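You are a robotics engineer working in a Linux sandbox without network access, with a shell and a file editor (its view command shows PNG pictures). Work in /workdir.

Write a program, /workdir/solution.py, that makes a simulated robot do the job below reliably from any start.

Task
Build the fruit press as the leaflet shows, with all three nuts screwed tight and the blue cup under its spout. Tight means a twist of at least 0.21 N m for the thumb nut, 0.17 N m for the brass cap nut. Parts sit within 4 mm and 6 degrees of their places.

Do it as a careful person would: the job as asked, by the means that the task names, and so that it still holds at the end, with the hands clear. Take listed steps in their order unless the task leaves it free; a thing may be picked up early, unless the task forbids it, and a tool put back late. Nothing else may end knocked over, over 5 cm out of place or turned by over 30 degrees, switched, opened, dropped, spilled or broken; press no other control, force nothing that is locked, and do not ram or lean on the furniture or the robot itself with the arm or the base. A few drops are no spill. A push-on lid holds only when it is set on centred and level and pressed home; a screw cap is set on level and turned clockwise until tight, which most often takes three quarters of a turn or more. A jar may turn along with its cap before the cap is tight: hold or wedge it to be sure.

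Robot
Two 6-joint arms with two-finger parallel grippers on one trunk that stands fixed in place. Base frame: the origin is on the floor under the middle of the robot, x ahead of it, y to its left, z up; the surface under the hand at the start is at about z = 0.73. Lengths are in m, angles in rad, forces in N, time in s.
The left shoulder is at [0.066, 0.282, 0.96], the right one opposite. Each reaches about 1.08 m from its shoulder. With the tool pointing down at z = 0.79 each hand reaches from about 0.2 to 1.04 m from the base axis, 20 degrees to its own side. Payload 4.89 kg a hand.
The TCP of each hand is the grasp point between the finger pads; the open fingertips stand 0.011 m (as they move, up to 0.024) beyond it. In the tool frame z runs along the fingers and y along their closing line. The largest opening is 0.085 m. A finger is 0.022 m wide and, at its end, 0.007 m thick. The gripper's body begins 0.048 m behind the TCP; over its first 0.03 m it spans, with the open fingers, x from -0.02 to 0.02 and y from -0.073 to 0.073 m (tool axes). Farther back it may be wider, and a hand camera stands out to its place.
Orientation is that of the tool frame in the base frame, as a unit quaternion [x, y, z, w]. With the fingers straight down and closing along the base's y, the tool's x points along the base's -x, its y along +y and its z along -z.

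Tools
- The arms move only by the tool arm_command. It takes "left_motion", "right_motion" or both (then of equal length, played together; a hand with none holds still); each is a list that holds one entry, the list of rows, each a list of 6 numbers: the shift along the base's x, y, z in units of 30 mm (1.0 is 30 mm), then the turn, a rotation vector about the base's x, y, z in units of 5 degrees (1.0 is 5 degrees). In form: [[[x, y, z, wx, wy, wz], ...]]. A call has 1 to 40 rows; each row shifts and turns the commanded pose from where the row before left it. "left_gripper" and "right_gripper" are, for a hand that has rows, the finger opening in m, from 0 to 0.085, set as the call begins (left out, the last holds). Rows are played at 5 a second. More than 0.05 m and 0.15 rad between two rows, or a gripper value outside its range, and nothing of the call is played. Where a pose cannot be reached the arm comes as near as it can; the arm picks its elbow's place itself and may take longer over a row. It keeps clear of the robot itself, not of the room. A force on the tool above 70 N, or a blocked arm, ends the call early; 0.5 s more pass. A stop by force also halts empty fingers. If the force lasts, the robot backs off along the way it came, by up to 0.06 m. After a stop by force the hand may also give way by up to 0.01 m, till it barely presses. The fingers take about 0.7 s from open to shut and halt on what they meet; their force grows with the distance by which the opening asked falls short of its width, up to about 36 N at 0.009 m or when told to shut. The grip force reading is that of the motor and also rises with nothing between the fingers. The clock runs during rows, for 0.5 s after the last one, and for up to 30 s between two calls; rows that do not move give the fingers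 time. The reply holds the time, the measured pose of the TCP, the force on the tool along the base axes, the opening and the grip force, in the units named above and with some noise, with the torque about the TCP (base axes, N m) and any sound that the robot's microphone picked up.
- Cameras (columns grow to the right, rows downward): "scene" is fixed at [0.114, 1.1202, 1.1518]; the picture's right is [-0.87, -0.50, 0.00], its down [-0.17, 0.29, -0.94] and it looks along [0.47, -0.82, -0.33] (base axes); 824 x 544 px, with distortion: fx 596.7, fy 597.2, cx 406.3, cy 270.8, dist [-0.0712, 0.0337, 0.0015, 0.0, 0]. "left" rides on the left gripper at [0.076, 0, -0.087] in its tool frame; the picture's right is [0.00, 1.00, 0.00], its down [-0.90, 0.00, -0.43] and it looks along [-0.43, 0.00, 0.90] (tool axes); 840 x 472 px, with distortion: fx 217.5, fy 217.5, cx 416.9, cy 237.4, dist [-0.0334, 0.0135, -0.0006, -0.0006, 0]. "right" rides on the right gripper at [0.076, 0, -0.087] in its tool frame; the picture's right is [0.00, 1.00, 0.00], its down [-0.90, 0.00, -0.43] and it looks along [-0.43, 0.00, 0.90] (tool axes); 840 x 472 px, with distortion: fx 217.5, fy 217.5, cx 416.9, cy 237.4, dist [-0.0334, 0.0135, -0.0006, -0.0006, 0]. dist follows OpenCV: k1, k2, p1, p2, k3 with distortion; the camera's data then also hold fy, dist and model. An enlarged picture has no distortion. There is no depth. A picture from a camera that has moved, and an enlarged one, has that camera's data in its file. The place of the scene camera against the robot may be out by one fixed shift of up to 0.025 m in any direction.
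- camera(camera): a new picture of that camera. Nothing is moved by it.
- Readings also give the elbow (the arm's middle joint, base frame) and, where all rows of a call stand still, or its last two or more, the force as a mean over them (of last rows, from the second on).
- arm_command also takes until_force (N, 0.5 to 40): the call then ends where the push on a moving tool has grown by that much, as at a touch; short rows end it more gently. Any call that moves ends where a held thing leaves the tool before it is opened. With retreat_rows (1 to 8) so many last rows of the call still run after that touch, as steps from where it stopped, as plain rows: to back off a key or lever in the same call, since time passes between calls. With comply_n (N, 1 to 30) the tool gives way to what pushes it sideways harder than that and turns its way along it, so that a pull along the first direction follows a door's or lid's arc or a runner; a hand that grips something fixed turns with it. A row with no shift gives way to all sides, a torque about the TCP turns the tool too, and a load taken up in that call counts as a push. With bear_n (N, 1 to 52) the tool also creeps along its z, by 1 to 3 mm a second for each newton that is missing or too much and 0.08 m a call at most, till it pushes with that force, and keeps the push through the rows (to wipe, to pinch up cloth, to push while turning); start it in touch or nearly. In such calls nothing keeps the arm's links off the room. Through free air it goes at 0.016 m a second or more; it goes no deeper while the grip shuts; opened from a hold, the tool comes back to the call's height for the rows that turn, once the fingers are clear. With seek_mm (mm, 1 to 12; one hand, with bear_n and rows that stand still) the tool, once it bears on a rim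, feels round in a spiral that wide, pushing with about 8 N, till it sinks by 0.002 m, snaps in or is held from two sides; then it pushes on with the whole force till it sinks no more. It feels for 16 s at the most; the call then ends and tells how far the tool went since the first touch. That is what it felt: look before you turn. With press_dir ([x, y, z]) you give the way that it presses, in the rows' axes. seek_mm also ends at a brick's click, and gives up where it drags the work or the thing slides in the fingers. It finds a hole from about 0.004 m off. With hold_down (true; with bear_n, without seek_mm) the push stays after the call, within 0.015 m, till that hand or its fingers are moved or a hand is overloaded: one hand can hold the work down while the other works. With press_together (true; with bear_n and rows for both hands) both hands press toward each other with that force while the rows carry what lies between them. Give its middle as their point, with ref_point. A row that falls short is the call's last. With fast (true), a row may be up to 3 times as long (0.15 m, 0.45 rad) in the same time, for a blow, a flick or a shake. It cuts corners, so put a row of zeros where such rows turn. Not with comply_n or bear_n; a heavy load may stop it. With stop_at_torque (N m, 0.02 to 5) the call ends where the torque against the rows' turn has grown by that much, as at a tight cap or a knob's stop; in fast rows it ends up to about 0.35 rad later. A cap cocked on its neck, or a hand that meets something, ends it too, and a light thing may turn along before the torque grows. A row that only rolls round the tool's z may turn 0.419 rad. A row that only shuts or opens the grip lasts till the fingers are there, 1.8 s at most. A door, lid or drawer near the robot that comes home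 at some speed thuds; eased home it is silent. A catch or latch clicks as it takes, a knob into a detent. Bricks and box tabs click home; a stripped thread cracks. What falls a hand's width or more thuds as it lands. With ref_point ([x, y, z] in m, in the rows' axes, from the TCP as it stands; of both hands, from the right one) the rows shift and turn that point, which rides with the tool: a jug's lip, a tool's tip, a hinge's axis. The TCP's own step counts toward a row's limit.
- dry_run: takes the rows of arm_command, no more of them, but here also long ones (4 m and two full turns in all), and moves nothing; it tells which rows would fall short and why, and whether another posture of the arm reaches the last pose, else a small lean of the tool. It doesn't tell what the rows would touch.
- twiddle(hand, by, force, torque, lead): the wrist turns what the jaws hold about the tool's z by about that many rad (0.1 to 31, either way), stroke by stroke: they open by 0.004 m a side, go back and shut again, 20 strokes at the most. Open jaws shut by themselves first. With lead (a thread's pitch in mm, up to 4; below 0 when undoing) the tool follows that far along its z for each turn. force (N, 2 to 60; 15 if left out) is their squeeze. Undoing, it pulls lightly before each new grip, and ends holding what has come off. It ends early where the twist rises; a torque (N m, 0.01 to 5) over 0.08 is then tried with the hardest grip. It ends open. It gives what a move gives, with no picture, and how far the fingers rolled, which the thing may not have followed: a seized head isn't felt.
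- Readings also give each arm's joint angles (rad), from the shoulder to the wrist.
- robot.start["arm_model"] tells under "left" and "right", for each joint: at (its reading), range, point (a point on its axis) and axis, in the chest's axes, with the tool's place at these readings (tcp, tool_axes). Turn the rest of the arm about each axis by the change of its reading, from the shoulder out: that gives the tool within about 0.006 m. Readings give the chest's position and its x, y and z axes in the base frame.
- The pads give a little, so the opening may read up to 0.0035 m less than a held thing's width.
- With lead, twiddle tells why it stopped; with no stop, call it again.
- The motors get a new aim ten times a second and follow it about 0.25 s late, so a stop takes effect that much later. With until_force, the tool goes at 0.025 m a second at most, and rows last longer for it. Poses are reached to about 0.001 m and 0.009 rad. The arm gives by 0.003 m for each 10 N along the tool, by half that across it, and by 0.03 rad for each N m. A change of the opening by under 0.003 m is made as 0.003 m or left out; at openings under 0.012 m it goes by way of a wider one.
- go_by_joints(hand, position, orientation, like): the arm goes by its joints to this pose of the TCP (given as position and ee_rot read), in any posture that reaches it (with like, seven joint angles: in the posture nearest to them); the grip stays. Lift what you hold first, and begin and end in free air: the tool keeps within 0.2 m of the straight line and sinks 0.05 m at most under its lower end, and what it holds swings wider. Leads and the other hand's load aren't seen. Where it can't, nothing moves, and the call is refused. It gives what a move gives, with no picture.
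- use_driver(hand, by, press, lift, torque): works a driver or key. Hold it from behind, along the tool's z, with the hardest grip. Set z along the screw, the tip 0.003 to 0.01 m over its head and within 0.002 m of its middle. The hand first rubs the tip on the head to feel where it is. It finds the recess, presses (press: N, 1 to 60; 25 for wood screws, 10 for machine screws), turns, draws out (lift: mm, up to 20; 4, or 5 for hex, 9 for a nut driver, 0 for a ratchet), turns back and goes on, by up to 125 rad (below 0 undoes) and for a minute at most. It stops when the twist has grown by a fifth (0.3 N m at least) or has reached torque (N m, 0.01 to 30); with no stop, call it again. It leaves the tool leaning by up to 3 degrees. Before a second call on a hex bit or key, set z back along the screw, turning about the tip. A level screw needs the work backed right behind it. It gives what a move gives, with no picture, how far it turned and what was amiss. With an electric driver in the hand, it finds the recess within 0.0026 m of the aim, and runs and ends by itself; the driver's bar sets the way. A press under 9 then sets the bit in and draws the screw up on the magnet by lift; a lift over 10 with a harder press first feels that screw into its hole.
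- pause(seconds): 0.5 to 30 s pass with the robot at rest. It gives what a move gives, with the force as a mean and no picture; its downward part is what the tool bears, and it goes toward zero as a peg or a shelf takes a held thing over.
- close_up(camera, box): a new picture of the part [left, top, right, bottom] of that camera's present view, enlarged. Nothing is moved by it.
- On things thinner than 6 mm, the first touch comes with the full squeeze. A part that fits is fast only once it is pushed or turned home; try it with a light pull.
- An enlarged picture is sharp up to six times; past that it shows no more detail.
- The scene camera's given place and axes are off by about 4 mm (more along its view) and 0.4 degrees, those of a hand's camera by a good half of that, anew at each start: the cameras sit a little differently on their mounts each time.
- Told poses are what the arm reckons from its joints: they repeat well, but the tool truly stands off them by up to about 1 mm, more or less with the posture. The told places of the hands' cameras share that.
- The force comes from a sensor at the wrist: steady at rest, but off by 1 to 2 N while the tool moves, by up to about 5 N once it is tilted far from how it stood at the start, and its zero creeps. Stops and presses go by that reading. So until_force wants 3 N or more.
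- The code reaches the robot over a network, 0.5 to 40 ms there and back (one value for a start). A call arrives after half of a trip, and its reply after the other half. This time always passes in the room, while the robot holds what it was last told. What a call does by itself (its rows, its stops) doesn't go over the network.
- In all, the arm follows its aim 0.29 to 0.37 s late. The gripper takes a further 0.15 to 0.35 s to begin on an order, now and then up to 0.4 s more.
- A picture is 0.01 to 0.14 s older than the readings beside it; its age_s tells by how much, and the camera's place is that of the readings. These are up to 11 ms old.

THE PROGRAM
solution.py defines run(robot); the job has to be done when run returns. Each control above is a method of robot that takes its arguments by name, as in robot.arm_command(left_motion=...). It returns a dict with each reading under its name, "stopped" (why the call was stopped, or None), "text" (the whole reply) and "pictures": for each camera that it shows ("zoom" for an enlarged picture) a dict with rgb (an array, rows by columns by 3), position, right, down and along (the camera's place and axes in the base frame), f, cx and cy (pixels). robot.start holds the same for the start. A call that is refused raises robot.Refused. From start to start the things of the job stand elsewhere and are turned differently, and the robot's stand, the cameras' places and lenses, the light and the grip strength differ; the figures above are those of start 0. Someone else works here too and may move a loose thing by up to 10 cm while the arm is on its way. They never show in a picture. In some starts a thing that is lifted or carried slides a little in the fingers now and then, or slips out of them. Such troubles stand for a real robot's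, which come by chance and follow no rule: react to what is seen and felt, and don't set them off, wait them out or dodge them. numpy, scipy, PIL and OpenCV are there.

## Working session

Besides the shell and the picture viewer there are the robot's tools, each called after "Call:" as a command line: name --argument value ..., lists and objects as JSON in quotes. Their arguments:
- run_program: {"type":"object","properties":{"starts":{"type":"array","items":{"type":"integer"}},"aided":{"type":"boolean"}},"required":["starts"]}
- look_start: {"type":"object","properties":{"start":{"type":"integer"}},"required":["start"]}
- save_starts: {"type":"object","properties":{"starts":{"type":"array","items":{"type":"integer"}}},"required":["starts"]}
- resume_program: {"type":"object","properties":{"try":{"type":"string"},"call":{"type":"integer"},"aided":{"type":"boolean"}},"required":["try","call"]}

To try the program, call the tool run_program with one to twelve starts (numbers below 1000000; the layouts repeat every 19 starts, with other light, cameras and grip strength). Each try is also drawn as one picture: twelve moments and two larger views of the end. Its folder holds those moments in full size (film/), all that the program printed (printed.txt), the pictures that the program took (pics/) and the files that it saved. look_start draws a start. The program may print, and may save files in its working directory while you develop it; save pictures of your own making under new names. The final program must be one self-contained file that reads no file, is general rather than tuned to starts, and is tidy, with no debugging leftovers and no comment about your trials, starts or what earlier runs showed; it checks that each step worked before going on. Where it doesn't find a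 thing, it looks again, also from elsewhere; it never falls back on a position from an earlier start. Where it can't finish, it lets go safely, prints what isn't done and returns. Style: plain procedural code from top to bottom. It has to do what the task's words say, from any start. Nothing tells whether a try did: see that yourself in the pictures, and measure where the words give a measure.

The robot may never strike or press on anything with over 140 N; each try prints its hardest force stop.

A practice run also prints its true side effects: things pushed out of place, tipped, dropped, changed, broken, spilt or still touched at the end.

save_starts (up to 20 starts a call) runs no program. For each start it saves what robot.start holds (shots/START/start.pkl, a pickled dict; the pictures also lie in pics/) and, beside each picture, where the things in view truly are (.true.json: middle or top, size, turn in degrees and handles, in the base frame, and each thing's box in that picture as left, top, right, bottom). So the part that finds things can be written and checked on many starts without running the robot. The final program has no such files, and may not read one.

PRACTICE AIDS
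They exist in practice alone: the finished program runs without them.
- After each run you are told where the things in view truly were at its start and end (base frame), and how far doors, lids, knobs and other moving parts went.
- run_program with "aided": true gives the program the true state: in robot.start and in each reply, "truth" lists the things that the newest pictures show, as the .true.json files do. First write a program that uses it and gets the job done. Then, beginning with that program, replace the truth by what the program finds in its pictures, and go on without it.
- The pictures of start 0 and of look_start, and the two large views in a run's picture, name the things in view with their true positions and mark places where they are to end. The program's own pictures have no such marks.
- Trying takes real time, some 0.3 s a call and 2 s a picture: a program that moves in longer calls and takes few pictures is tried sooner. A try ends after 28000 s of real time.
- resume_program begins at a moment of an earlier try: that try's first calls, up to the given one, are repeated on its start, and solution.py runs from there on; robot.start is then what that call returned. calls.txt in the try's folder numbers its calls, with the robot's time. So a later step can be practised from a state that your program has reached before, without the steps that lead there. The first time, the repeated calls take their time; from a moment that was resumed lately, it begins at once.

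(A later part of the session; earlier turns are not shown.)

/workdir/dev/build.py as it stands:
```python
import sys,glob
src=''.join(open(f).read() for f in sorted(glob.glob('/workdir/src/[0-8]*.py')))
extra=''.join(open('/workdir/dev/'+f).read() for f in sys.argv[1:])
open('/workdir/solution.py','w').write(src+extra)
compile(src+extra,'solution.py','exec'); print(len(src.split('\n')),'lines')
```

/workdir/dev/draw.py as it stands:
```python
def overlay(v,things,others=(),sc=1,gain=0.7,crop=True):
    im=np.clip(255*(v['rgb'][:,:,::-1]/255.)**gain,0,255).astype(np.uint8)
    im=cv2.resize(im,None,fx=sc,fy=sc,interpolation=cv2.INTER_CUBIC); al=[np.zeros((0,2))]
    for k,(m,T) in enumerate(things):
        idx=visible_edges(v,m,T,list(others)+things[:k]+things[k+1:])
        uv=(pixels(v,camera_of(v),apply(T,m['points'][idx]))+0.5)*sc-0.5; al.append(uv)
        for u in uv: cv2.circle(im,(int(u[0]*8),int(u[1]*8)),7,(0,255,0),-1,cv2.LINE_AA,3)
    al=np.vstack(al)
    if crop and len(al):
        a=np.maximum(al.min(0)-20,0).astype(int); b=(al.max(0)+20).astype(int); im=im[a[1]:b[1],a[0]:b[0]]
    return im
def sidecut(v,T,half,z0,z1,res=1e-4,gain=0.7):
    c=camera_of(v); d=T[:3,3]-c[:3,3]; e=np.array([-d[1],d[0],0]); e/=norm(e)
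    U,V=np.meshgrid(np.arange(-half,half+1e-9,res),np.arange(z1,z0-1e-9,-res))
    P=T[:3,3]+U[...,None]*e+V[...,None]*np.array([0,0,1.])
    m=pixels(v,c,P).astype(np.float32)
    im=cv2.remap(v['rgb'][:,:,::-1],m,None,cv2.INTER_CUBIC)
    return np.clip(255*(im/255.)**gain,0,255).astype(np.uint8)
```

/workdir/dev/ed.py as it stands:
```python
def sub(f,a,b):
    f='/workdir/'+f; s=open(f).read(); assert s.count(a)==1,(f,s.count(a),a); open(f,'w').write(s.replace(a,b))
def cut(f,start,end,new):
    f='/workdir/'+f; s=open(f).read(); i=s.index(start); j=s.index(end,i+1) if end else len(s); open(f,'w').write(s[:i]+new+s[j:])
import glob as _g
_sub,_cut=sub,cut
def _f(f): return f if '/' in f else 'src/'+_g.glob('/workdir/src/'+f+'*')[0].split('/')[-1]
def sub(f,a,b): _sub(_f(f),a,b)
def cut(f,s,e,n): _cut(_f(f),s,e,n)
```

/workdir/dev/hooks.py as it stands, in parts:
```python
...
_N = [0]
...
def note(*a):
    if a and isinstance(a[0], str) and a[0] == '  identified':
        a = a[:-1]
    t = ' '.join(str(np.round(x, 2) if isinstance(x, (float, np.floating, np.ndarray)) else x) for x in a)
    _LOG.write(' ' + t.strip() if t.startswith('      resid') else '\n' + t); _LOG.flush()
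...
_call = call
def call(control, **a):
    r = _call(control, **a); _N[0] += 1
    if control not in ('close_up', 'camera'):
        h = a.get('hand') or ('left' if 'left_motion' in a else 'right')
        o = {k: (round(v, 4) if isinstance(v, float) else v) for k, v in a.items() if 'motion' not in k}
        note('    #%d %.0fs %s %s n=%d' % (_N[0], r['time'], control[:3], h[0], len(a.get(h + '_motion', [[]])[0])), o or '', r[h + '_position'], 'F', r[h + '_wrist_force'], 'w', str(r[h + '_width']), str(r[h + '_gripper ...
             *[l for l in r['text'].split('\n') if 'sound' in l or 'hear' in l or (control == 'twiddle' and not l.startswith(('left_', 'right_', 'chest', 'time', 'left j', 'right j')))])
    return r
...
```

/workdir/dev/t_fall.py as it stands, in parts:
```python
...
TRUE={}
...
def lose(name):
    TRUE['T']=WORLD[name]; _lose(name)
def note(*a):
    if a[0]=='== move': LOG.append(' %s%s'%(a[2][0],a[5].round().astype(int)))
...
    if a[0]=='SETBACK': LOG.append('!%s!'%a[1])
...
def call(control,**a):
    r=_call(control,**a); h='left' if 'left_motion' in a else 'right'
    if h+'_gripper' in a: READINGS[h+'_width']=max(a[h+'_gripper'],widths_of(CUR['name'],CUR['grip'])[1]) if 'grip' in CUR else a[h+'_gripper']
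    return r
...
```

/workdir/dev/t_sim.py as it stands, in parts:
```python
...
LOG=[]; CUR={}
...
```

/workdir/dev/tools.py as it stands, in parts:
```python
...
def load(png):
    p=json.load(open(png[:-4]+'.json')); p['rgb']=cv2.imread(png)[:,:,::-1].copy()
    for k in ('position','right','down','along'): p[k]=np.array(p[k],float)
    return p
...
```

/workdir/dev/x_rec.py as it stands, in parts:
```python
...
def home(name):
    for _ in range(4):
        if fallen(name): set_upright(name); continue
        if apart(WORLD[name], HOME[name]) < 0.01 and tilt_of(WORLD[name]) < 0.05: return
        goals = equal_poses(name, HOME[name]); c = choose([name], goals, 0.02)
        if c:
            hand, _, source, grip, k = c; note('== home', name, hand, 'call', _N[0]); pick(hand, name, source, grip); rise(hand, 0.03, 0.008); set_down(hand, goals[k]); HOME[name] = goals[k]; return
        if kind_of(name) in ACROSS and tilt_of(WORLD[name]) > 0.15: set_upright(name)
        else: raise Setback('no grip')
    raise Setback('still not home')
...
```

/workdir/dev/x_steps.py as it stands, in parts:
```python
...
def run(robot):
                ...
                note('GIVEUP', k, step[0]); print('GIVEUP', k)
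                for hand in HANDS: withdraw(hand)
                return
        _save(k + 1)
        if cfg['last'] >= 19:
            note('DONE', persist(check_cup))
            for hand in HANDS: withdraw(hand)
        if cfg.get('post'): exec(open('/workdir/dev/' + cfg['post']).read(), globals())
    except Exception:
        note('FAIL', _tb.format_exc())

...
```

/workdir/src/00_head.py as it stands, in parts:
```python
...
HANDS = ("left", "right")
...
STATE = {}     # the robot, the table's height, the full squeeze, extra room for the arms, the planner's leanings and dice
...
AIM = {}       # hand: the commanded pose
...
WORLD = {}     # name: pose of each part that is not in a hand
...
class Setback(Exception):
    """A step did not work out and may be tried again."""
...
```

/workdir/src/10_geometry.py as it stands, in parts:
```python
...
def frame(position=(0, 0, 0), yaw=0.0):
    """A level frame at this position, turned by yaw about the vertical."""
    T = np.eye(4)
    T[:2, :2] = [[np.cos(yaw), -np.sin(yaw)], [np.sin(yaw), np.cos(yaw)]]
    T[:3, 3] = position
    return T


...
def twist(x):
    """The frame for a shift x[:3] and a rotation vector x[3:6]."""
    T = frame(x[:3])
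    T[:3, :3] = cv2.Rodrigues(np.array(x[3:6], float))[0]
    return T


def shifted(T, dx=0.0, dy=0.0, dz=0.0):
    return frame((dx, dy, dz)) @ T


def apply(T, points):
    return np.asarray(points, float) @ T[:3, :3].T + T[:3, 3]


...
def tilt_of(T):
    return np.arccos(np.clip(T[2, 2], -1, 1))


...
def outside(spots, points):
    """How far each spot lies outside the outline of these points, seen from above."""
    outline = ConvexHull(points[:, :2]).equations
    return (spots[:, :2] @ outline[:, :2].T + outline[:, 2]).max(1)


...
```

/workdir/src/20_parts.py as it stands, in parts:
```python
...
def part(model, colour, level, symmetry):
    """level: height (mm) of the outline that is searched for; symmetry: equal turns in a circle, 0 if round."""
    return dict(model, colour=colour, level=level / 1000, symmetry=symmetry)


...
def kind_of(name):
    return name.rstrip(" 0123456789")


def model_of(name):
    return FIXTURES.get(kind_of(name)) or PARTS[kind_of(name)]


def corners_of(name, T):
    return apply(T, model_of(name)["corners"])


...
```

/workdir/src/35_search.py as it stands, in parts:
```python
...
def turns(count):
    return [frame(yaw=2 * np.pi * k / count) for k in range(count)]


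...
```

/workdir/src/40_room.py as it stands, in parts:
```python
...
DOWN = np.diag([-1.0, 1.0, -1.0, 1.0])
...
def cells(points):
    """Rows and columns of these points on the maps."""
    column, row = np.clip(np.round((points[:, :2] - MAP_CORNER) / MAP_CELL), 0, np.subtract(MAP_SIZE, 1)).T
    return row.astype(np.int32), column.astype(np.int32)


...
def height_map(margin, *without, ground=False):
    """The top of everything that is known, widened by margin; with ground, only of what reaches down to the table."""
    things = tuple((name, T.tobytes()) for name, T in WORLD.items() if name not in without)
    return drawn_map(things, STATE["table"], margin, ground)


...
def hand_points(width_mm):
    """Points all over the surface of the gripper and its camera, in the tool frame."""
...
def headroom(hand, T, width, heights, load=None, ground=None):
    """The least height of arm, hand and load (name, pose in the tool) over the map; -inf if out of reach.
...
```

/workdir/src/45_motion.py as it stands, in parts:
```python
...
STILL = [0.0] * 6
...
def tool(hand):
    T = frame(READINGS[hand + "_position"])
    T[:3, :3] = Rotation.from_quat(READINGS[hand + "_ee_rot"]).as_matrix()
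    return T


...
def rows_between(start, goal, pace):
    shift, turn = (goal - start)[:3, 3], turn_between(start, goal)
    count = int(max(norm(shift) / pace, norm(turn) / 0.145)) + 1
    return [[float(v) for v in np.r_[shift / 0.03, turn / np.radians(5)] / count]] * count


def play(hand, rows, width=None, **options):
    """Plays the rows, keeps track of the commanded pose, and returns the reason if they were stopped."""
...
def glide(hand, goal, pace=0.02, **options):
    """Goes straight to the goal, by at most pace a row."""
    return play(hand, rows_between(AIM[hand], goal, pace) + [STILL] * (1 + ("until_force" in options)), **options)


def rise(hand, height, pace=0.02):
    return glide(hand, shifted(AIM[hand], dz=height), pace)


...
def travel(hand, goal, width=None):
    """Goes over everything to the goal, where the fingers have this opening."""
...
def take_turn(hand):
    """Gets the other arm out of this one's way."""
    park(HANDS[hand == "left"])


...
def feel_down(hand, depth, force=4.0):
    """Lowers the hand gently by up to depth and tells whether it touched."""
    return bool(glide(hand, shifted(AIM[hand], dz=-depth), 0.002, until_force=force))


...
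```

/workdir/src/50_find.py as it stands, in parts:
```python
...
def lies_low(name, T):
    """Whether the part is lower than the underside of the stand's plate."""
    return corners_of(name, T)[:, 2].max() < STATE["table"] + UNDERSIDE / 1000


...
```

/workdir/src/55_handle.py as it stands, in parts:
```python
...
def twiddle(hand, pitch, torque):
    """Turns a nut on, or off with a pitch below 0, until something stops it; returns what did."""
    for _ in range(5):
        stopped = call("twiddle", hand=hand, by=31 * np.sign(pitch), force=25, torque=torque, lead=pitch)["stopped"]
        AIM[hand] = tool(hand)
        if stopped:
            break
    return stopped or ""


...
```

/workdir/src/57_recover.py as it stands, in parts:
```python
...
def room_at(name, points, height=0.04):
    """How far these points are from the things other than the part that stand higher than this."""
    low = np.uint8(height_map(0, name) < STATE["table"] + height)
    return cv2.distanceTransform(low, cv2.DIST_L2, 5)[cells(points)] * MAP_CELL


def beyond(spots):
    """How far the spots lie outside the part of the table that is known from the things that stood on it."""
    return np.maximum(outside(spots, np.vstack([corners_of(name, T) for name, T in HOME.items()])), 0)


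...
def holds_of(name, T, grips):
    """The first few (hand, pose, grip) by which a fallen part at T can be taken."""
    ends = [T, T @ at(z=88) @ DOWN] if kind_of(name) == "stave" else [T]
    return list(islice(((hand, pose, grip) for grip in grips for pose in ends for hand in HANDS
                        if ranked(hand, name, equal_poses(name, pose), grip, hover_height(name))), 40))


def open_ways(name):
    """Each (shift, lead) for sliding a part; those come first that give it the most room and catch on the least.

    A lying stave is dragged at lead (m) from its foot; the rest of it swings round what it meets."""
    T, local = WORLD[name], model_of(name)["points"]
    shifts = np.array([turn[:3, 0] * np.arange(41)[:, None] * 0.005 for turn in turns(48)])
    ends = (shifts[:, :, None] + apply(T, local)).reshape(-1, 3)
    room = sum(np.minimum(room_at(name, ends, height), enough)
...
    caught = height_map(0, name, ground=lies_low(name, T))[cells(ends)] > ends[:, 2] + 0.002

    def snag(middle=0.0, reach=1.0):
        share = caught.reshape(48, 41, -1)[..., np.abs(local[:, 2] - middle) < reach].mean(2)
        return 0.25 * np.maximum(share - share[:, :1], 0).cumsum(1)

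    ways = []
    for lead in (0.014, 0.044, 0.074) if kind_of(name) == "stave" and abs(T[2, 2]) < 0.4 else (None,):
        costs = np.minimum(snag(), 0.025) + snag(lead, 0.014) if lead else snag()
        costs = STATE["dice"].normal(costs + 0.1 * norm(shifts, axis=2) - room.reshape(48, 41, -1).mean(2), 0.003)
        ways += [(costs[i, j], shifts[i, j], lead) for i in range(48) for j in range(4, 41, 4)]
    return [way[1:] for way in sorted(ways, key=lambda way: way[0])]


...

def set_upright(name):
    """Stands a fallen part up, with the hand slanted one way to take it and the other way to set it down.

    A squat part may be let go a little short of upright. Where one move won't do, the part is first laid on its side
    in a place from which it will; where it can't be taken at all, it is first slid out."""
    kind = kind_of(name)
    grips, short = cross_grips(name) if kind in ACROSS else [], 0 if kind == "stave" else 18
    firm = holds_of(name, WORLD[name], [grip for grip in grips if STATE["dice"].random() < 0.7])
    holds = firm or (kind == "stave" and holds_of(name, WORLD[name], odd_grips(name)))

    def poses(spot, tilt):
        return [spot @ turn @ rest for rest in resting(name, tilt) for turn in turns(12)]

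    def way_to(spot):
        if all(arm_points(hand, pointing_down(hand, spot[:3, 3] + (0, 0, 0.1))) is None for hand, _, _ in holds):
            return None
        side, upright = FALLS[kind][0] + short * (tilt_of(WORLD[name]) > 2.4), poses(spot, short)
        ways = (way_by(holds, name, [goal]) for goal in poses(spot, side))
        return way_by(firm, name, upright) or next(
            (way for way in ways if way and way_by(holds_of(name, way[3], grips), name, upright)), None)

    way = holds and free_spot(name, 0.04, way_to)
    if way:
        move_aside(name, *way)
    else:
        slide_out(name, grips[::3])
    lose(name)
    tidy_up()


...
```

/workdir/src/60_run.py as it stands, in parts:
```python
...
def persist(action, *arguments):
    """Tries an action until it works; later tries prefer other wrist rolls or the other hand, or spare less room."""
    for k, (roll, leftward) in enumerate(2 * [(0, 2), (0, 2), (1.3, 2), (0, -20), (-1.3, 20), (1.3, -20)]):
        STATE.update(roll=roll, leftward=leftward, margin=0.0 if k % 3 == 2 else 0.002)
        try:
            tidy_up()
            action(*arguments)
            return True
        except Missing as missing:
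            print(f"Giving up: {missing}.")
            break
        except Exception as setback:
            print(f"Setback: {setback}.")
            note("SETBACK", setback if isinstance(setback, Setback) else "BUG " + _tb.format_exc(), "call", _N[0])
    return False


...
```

View /workdir/m.png

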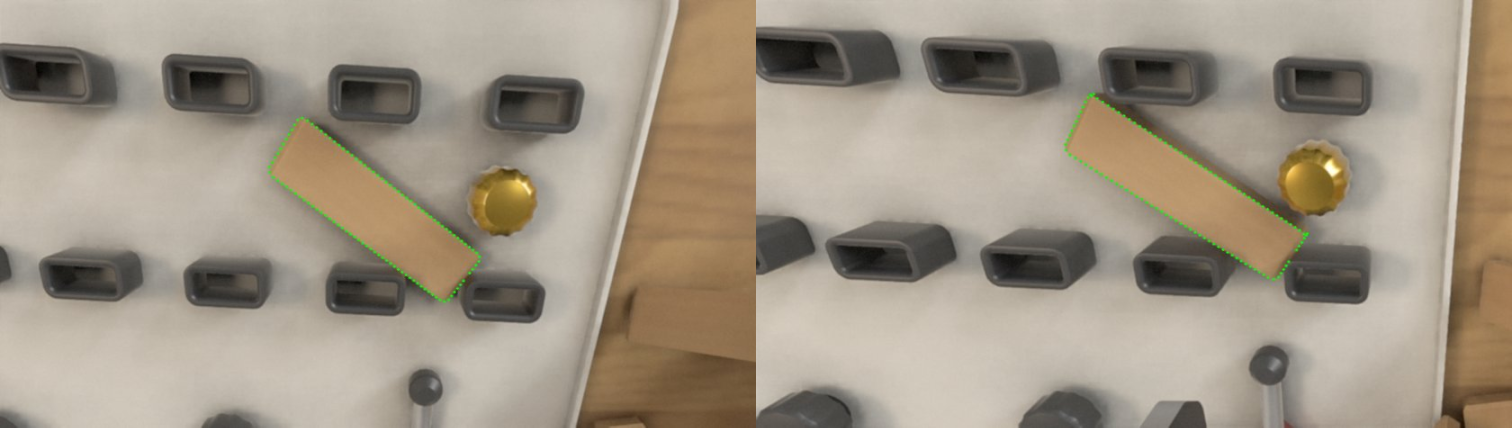

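```bash
cd /workdir/dev; python - <<'E'
from ed import *
cut('57_recover','def open_ways','def set_upright','''def open_ways(name, drag):
    """Each (spot, shift, pose after it) for sliding a part, first those that give it most room and catch on least.

    A lying stave swings round where it is pushed near an end, or where it meets something."""
    T, local = WORLD[name], model_of(name)["points"]
    middle, ground = apply(T, local.mean(0)), height_map(0, name, ground=lies_low(name, T))
    lying, ways = kind_of(name) == "stave" and abs(T[2, 2]) < 0.4, []
    for lever, turn in product((-0.03, 0, 0.03) if lying else (0,), turns(48)):
        spot, shifts = middle + lever * T[:3, 2], np.arange(41 if drag else 9 if lever else 21)[:, None] * 0.005
        swing = (not drag) * np.cross(spot - middle, turn[:3, 0])[2] / (0.024 ** 2 + lever ** 2)
        poses = [frame(spot + s * turn[:3, 0], s[0] * swing) @ frame(-spot) @ T for s in shifts]
        ends = np.vstack([apply(pose, local) for pose in poses])
        room = sum(np.minimum(room_at(name, ends, height), enough)
                   for height, enough in ((0.04, 0.07), (0.012, 0.035), (0.007, 0.025))) - 0.5 * beyond(ends)
        caught = (ground[cells(ends)] > ends[:, 2] + 0.002).reshape(len(poses), -1)
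        whole, near = (0.25 * np.maximum(share - share[0], 0).cumsum() for share in (
            caught.mean(1), caught[:, np.argsort(norm(apply(T, local) - spot, axis=1))[:len(local) // 4]].mean(1)))
        costs = (np.minimum(whole, 0.025) + near if lying else whole) - room.reshape(len(poses), -1).mean(1)
        ways += [(STATE["dice"].normal(costs[k] + 0.1 * shifts[k, 0], 0.004), spot, shifts[k] * turn[:3, 0], poses[k])
                 for k in range(2, len(poses), 2 + 2 * drag)]
    return [way[1:] for way in sorted(ways, key=lambda way: way[0])]


def touches(name, spot, shift, drag):
    """A scatter of poses, ever more slanted, for the shut fingers on a stave's spot or else just behind the part."""
    T, dice, points = WORLD[name], STATE["dice"], apply(WORLD[name], model_of(name)["points"])
    if drag:
        point = spot + (0, 0, np.abs(T[2, :2]) @ (0.012, 0.0045) + 0.002)
    else:
        foot = points[points[:, 2] < points[:, 2].min() + 0.025]
        start = spot if outside(spot[None], foot) < 0 else foot.mean(0)
        line = np.r_[start[:2], foot[:, 2].min() + 0.002] - np.arange(99)[:, None] * 0.002 * shift / norm(shift)
        point = line[np.argmax(outside(line, foot) > 0.014)]
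    for lean in np.linspace(0, 1, 120):
        slant = twist(np.r_[0, 0, 0, lean * frame(yaw=dice.uniform(0, 2 * np.pi))[:3, 0]])
        attitude = slant @ frame(yaw=np.arctan2(shift[1], shift[0]) + dice.integers(4) * np.pi / 2) @ DOWN
        tips = apply(attitude, hand_points(0))
        yield shifted(attitude, *point - tips[tips[:, 2] < tips[:, 2].min() + 0.0005].mean(0))


def slide_out(name, grips):
    """Pushes a part that is hemmed in to a more open place, if it can to one where one of the grips has room.

    A stave on the bare table can also be dragged under the fingertips."""
    drag = bool(kind_of(name) == "stave" and abs(WORLD[name][2, 2]) < 0.4 and STATE["dice"].random() < 0.8
                and corners_of(name, WORLD[name])[:, 2].min() < STATE["table"] + 0.003)
    ways = open_ways(name, drag)[:150]

    def clear(hand, T, steps, *without):
        heights, ground = (height_map(STATE["margin"], *without, ground=low) for low in (False, True))
        return all(headroom(hand, shifted(T, *step), 0, heights, ground=ground) > 0 for step in steps)

    for spot, shift, _ in chain((way for way in ways if holds_of(name, way[2], grips)), ways):
        stroke = shift if drag else shift * (1 + 0.005 / norm(shift))
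        for T, hand in product(touches(name, spot, shift, drag), HANDS):
            out = -0.06 * T[:3, 2]
            if (clear(hand, T, np.linspace(0.03 * drag * out, out, 3))
                    and clear(hand, T, [*np.linspace(0, stroke, 12), stroke + out / 2], name)
                    and all(headroom(hand, shifted(T, *out + s), 0, height_map(0.004)) > 0 for s in (0, stroke))):
                note("== slide", name, hand, "call", _N[0], shift * 1000, np.degrees(np.pi - tilt_of(T)), drag, _)
                take_turn(hand)
                travel(hand, shifted(T, *out), 0)
                touched = glide(hand, T, 0.004, until_force=5)
                if drag and (touched or feel_down(hand, 0.008, 5)):
                    rows = rows_between(AIM[hand], shifted(AIM[hand], *stroke), 0.006)
                    play(hand, [STILL] * 3 + rows + [STILL], bear_n=8, press_dir=[0, 0, -1], until_force=20)
                elif not touched:
                    glide(hand, shifted(T, *stroke), 0.004, until_force=8)
                WORLD[name] = shifted(WORLD[name], *(tool(hand) - T)[:2, 3])
                rise(hand, 0.004)
                glide(hand, shifted(AIM[hand], *out), 0.01)
                return
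    raise Setback(f"there is no room to take up the {kind_of(name)}")


''')
sub('60_run','for _ in range(5):\n        names','for _ in range(4):\n        names')
sub('60_run','enumerate(2 * [(0, 2), (0, 2), (1.3, 2), (0, -20), (-1.3, 20), (1.3, -20)]):','enumerate(zip((0, 0, 1.3, 0, -1.3, 0, 1.3, 0, -1.3), (2, 2, 2, -20, 20, 2, -20, 2, 2))):')
sub('dev/t_fall.py',"if a[0]=='== slide': LOG.append(' %s%s/%.0f'%('drag%d'%(a[7]*1000) if a[7] else 'push',a[5][:2].round(),a[6]))","if a[0]=='== slide': LOG.append(' %s%s/%.0f'%('drag' if a[7] else 'push',a[5][:2].round(),a[6])); TRUE['after']=a[8]")
sub('dev/t_fall.py',"TRUE['T']=WORLD[name]; _lose","TRUE['T']=TRUE.pop('after',WORLD[name]); _lose")
sub('dev/hooks.py',"    if a and isinstance(a[0], str) and a[0] == '  identified':","    if a and isinstance(a[0], str) and a[0] in ('  identified', '== slide'):")
sub('dev/hooks.py',"def call(control, **a):\n","class Overtime(BaseException): pass\n_LIMIT = _json.load(open('/workdir/dev/cfg.json')).get('limit', 5400)\ndef call(control, **a):\n    if _time.time() - _T0 > _LIMIT: raise Overtime()\n")
sub('dev/x_steps.py',"    except Exception:\n        note('FAIL'","    except (Exception, Overtime):\n        note('FAIL'")
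E
(timeout 400 python t_fall.py stave 2 8 > /tmp/f0.txt 2>&1 &) ; timeout 400 python t_fall.py saved 053_start82/S420 053_start88/S352 053_start91/S342   2>&1 | cut -c1-260;  cat /tmp/f0.txt | cut -c1-250
```

```text
OK  053_start82/S420 stave 4:  push[-40.   0.]/9 drag[ 21. -21.]/0 r[90  0 45 45] 61s
OK  053_start82/S420 stave 7:  push[ 4. 30.]/3 l[90 90  2  0] l[90  0 45 45] 31s
OK  053_start82/S420 stave 6:  push[80.  0.]/20 l[90 90  1  0] l[90  0 45 45] 12s
OK  053_start82/S420 stave 2:  r[93  0 38 55] 1s
OK  053_start88/S352 stave 9:  l[90 90 21 15] l[90  0 35 55] 10s
OK  053_start91/S342 stave 2:  push[-10.  -3.]/33 drag[184.  49.]/32 l[90 90  1  0] l[90  0 45 45] 43s
OK  053_start91/S342 stave 6:  l[94 90 46 42] l[90  0 45 45] 4s
OK  2 56 t90 h9 table u0.7: !there is no room to take up the stave! drag[-106.  -28.]/57 l[90  0 45 45] 100s
OK  3 51 t90 h24 table u0.0:  l[90  0 35 55] 1s
OK  4 49 t90 h24 tray u0.0:  l[90  0 45 45] 1s
OK  5 49 t90 h9 table u0.5:  drag[-87. -67.]/37 l[90  0 45 45] 11s
```

```bash
cd /workdir/dev; echo '{"first":9,"last":12,"from":"053_start82","state":"S420","limit":2700}' > cfg.json; python build.py hooks.py x_steps.py
```

```text
1980 lines
```

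Call:
resume_program --try "053_start82" --call 420 --aided true

```text
start 82: the program ran to its end; ended at 2196 s after 171 calls; force stops 0; side effects: none; picture: runs/058_start82/film.png
truly, at the start (base frame, m): fruit press stand middle [0.615, 0.201, 0.846], turned -90.0 degrees; tasting cup middle [0.447, 0.489, 0.762], turned 84.0 degrees; juice pan middle [0.662, 0.583, 0.746], turned -90.0 degrees; basket floor middle [0.492, 0.603, 0.745], turned -90.0 degrees; wooden stave middle [0.471, -0.031, 0.779], turned -93.0 degrees; wooden stave middle [0.468, -0.087, 0.779], turned -93.0 degrees; wooden stave middle [0.465, -0.143, 0.779], turned -93.0 degrees; wooden stave middle [0.462, -0.199, 0.779], turned -93.0 degrees; wooden stave middle [0.459, -0.255, 0.779], turned -93.0 degrees; wooden stave middle [0.541, -0.035, 0.779], turned -93.0 degrees; wooden stave middle [0.538, -0.091, 0.779], turned -93.0 degrees; wooden stave middle [0.535, -0.147, 0.779], turned -93.0 degrees; wooden stave middle [0.532, -0.203, 0.779], turned -93.0 degrees; wooden stave middle [0.529, -0.259, 0.779], turned -93.0 degrees; basket hoop middle [0.565, 0.427, 0.745], turned -90.0 degrees; press plunger middle [0.707, 0.42, 0.78], turned -90.0 degrees
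truly, at the end (base frame, m): fruit press stand middle [0.615, 0.201, 0.846], turned -90.0 degrees; tasting cup middle [0.49, 0.2, 0.757], turned 54.0 degrees; juice pan middle [0.594, 0.201, 0.811], turned -90.0 degrees; basket floor middle [0.615, 0.2, 0.814], turned 162.0 degrees; wooden stave middle [0.664, 0.2, 0.853], turned -90.0 degrees; wooden stave middle [0.654, 0.171, 0.853], turned 54.0 degrees; wooden stave middle [0.514, -0.077, 0.739], turned -35.0 degrees; wooden stave middle [0.652, 0.036, 0.734], turned 97.0 degrees; wooden stave middle [0.63, 0.247, 0.853], turned -18.0 degrees; wooden stave middle [0.546, 0.052, 0.771], turned 174.0 degrees; wooden stave middle [0.654, 0.23, 0.853], turned -55.0 degrees; wooden stave middle [0.656, -0.007, 0.749], turned 85.0 degrees; wooden stave middle [0.63, 0.153, 0.853], turned -162.0 degrees; wooden stave middle [0.599, 0.247, 0.853], turned 18.0 degrees; basket hoop middle [0.565, 0.427, 0.745], turned -90.0 degrees; press plunger middle [0.707, 0.42, 0.78], turned -90.0 degrees
Setback: there is no room to take up the stave.
Setback: there is no room to take up the stave.
Setback: the stave is still out of reach.
```

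```bash
cd /workdir/dev; grep -vE "^\s*#" /workdir/runs/058_start82/log.txt | cut -c1-150 | head -44; grep -E "until_force" /workdir/runs/058_start82/log.txt | cut -c1-170 | head -20
```

```text
STEP 9 after call 420 real 846
== slide stave 7 left call 420 [ 5.18 19.32  0.  ] 6.74 False
  identified stave 7 0.73 t90 0.73 t90
  found again stave 7 [ 483.78 -117.81  738.43] 90.0
== slide stave 7 left call 440 [ 5.18 19.32  0.  ] 5.3 False
  identified stave 7 0.71 t90 0.71 t90
  found again stave 7 [537.49 -45.4  737.92] 89.76
SETBACK there is no room to take up the stave call 461
== slide stave 7 left call 461 [1.31 9.91 0.  ] 2.89 False
  identified stave 7 0.67 t90 0.67 t90
  found again stave 7 [ 481.25 -113.02  737.82] 89.87
SETBACK there is no room to take up the stave call 480
== slide stave 7 left call 480 [ 2.59 -9.66  0.  ] 13.0 False
  identified stave 7 0.73 t90 0.73 t90
  found again stave 7 [ 481.21 -113.15  738.41] 89.61
== slide stave 7 left call 498 [  5.18 -19.32   0.  ] 9.63 False
  identified stave 7 0.73 t90 0.73 t90
  found again stave 7 [ 481.26 -113.08  738.33] 89.56
== slide stave 7 left call 516 [  7.76 -28.98   0.  ] 11.07 False
  identified stave 7 0.73 t89 0.72 t91
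  found again stave 7 [ 481.22 -113.06  738.12] 89.48
== slide stave 7 left call 534 [ -0. -40.   0.] 32.74 False
  identified stave 7 0.86 t90 0.86 t90
  found again stave 7 [ 485.86 -123.1   738.14] 89.66
SETBACK the stave is still out of reach call 553
== slide stave 7 left call 553 [ -0. -30.   0.] 35.15 False
  identified stave 7 0.74 t90 0.74 t90
  found again stave 7 [ 486.73 -123.98  737.76] 89.58
== slide stave 7 left call 572 [10.35 38.64  0.  ] 8.19 False
  identified stave 7 0.81 t90 0.81 t90
  found again stave 7 [539.7  -41.72 738.35] 90.23
== slide stave 7 left call 591 [1.31 9.91 0.  ] 0.48 False
FAIL Traceback (most recent call last):
  File "solution.py", line 2050, in run
    if not persist(install, *step):
           ~~~~~~~^^^^^^^^^^^^^^^^
  File "solution.py", line 1950, in persist
    action(*arguments)
    ~~~~~~^^^^^^^^^^^^
  File "solution.py", line 1908, in install
    hand, name, source, grip, k = prepare(kind, goals, entry / 1000)
                                  ~~~~~~~^^^^^^^^^^^^^^^^^^^^^^^^^^^
  File "solution.py", line 1896, in prepare
    #424 1305s arm l n=18 {'until_force': 5} [0.4911, -0.1453, 0.7607] F [-1.1, -0.7, 0.2] w 0.0 25.6 
    #425 1307s arm l n=9 {'until_force': 8} [0.4951, -0.1295, 0.7625] F [-1.2, -0.5, 2.4] w 0.0 25.6 stopped in row 7 (left hand): TOUCH
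    #444 1412s arm l n=18 {'until_force': 5} [0.4908, -0.1417, 0.761] F [-0.7, -0.8, -0.2] w 0.0 25.6 
    #445 1414s arm l n=9 {'until_force': 8} [0.4944, -0.1273, 0.7621] F [-1.9, -0.2, 1.6] w 0.0 25.4 stopped in row 7 (left hand): TOUCH
    #464 1519s arm l n=18 {'until_force': 5} [0.5027, -0.1372, 0.7591] F [-0.7, -0.1, 1.1] w 0.0 25.8 
    #465 1521s arm l n=6 {'until_force': 8} [0.5052, -0.1237, 0.7596] F [-0.4, -0.6, -0.1] w 0.0 26.0 
    #483 1624s arm l n=18 {'until_force': 5} [0.4847, -0.0685, 0.7798] F [-0.6, -0.6, 0.2] w 0.0 25.5 stopped in row 13 (left hand): TOUCH
    #501 1730s arm l n=17 {'until_force': 5} [0.4869, -0.069, 0.7788] F [0.3, -0.7, 1.6] w 0.0 25.7 stopped in row 12 (left hand): TOUCH
    #519 1832s arm l n=18 {'until_force': 5} [0.4861, -0.0687, 0.779] F [0.4, -0.8, 1.0] w 0.0 25.8 stopped in row 14 (left hand): TOUCH
    #537 1933s arm l n=18 {'until_force': 5} [0.4875, -0.0614, 0.7616] F [-2.4, -0.7, 0.1] w 0.0 26.2 
    #538 1934s arm l n=14 {'until_force': 8} [0.4883, -0.0723, 0.7631] F [0.0, -0.8, 1.5] w 0.0 26.0 stopped in row 5 (left hand): TOUCH
    #556 2034s arm l n=18 {'until_force': 5} [0.4923, -0.0603, 0.7619] F [-2.3, 0.1, 1.1] w 0.0 25.7 
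    #557 2036s arm l n=11 {'until_force': 8} [0.492, -0.0663, 0.7622] F [-3.2, -0.1, 2.5] w 0.0 25.2 stopped in row 3 (left hand): TOUCH
    #575 2137s arm l n=17 {'until_force': 5} [0.491, -0.1457, 0.7605] F [-1.6, -0.8, 0.9] w 0.0 26.2 
    #576 2139s arm l n=14 {'until_force': 8} [0.4959, -0.1301, 0.7606] F [-0.9, 0.2, 0.3] w 0.0 25.5 stopped in row 7 (left hand): TOUCH
```

```bash
cd /workdir; wc -l src/*; cat dev/clean.py; cat dev/names.py | head -50
```

```text
   40 src/00_head.py
  138 src/10_geometry.py
  149 src/20_parts.py
  163 src/30_vision.py
  155 src/35_search.py
  128 src/40_room.py
  176 src/45_motion.py
  245 src/50_find.py
  419 src/55_handle.py
  238 src/57_recover.py
  128 src/60_run.py
 1979 total
import glob,re,ast
src=''.join(open(f).read() for f in sorted(glob.glob('/workdir/src/[0-8]*.py')))
lines=[l for l in src.split('\n') if not l.strip().startswith(('note(','keep('))]
out='\n'.join(lines).rstrip()+'\n'
open('/workdir/solution.py','w').write(out); compile(out,'solution.py','exec')
print(len(lines),'lines; long:',[i+1 for i,l in enumerate(lines) if len(l)>120])
import ast,builtins,sys,symtable
src=open('/workdir/solution.py').read()
top=symtable.symtable(src,'s','exec'); G={s.get_name() for s in top.get_symbols() if s.is_assigned() or s.is_imported()}|set(dir(builtins))
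used=set()
def walk(t):
    for s in t.get_symbols():
        if s.is_referenced() and (s.is_global() or t is top): 
            used.add(s.get_name())
            if s.get_name() not in G: print('UNDEFINED',t.get_name(),s.get_name())

    for c in t.get_children(): walk(c)
walk(top); print('unused globals',sorted(G-used-set(dir(builtins))))
print('long lines',[i+1 for i,l in enumerate(src.split('\n')) if len(l)>120 and not l.strip().startswith(('note(','keep('))][:12])
```

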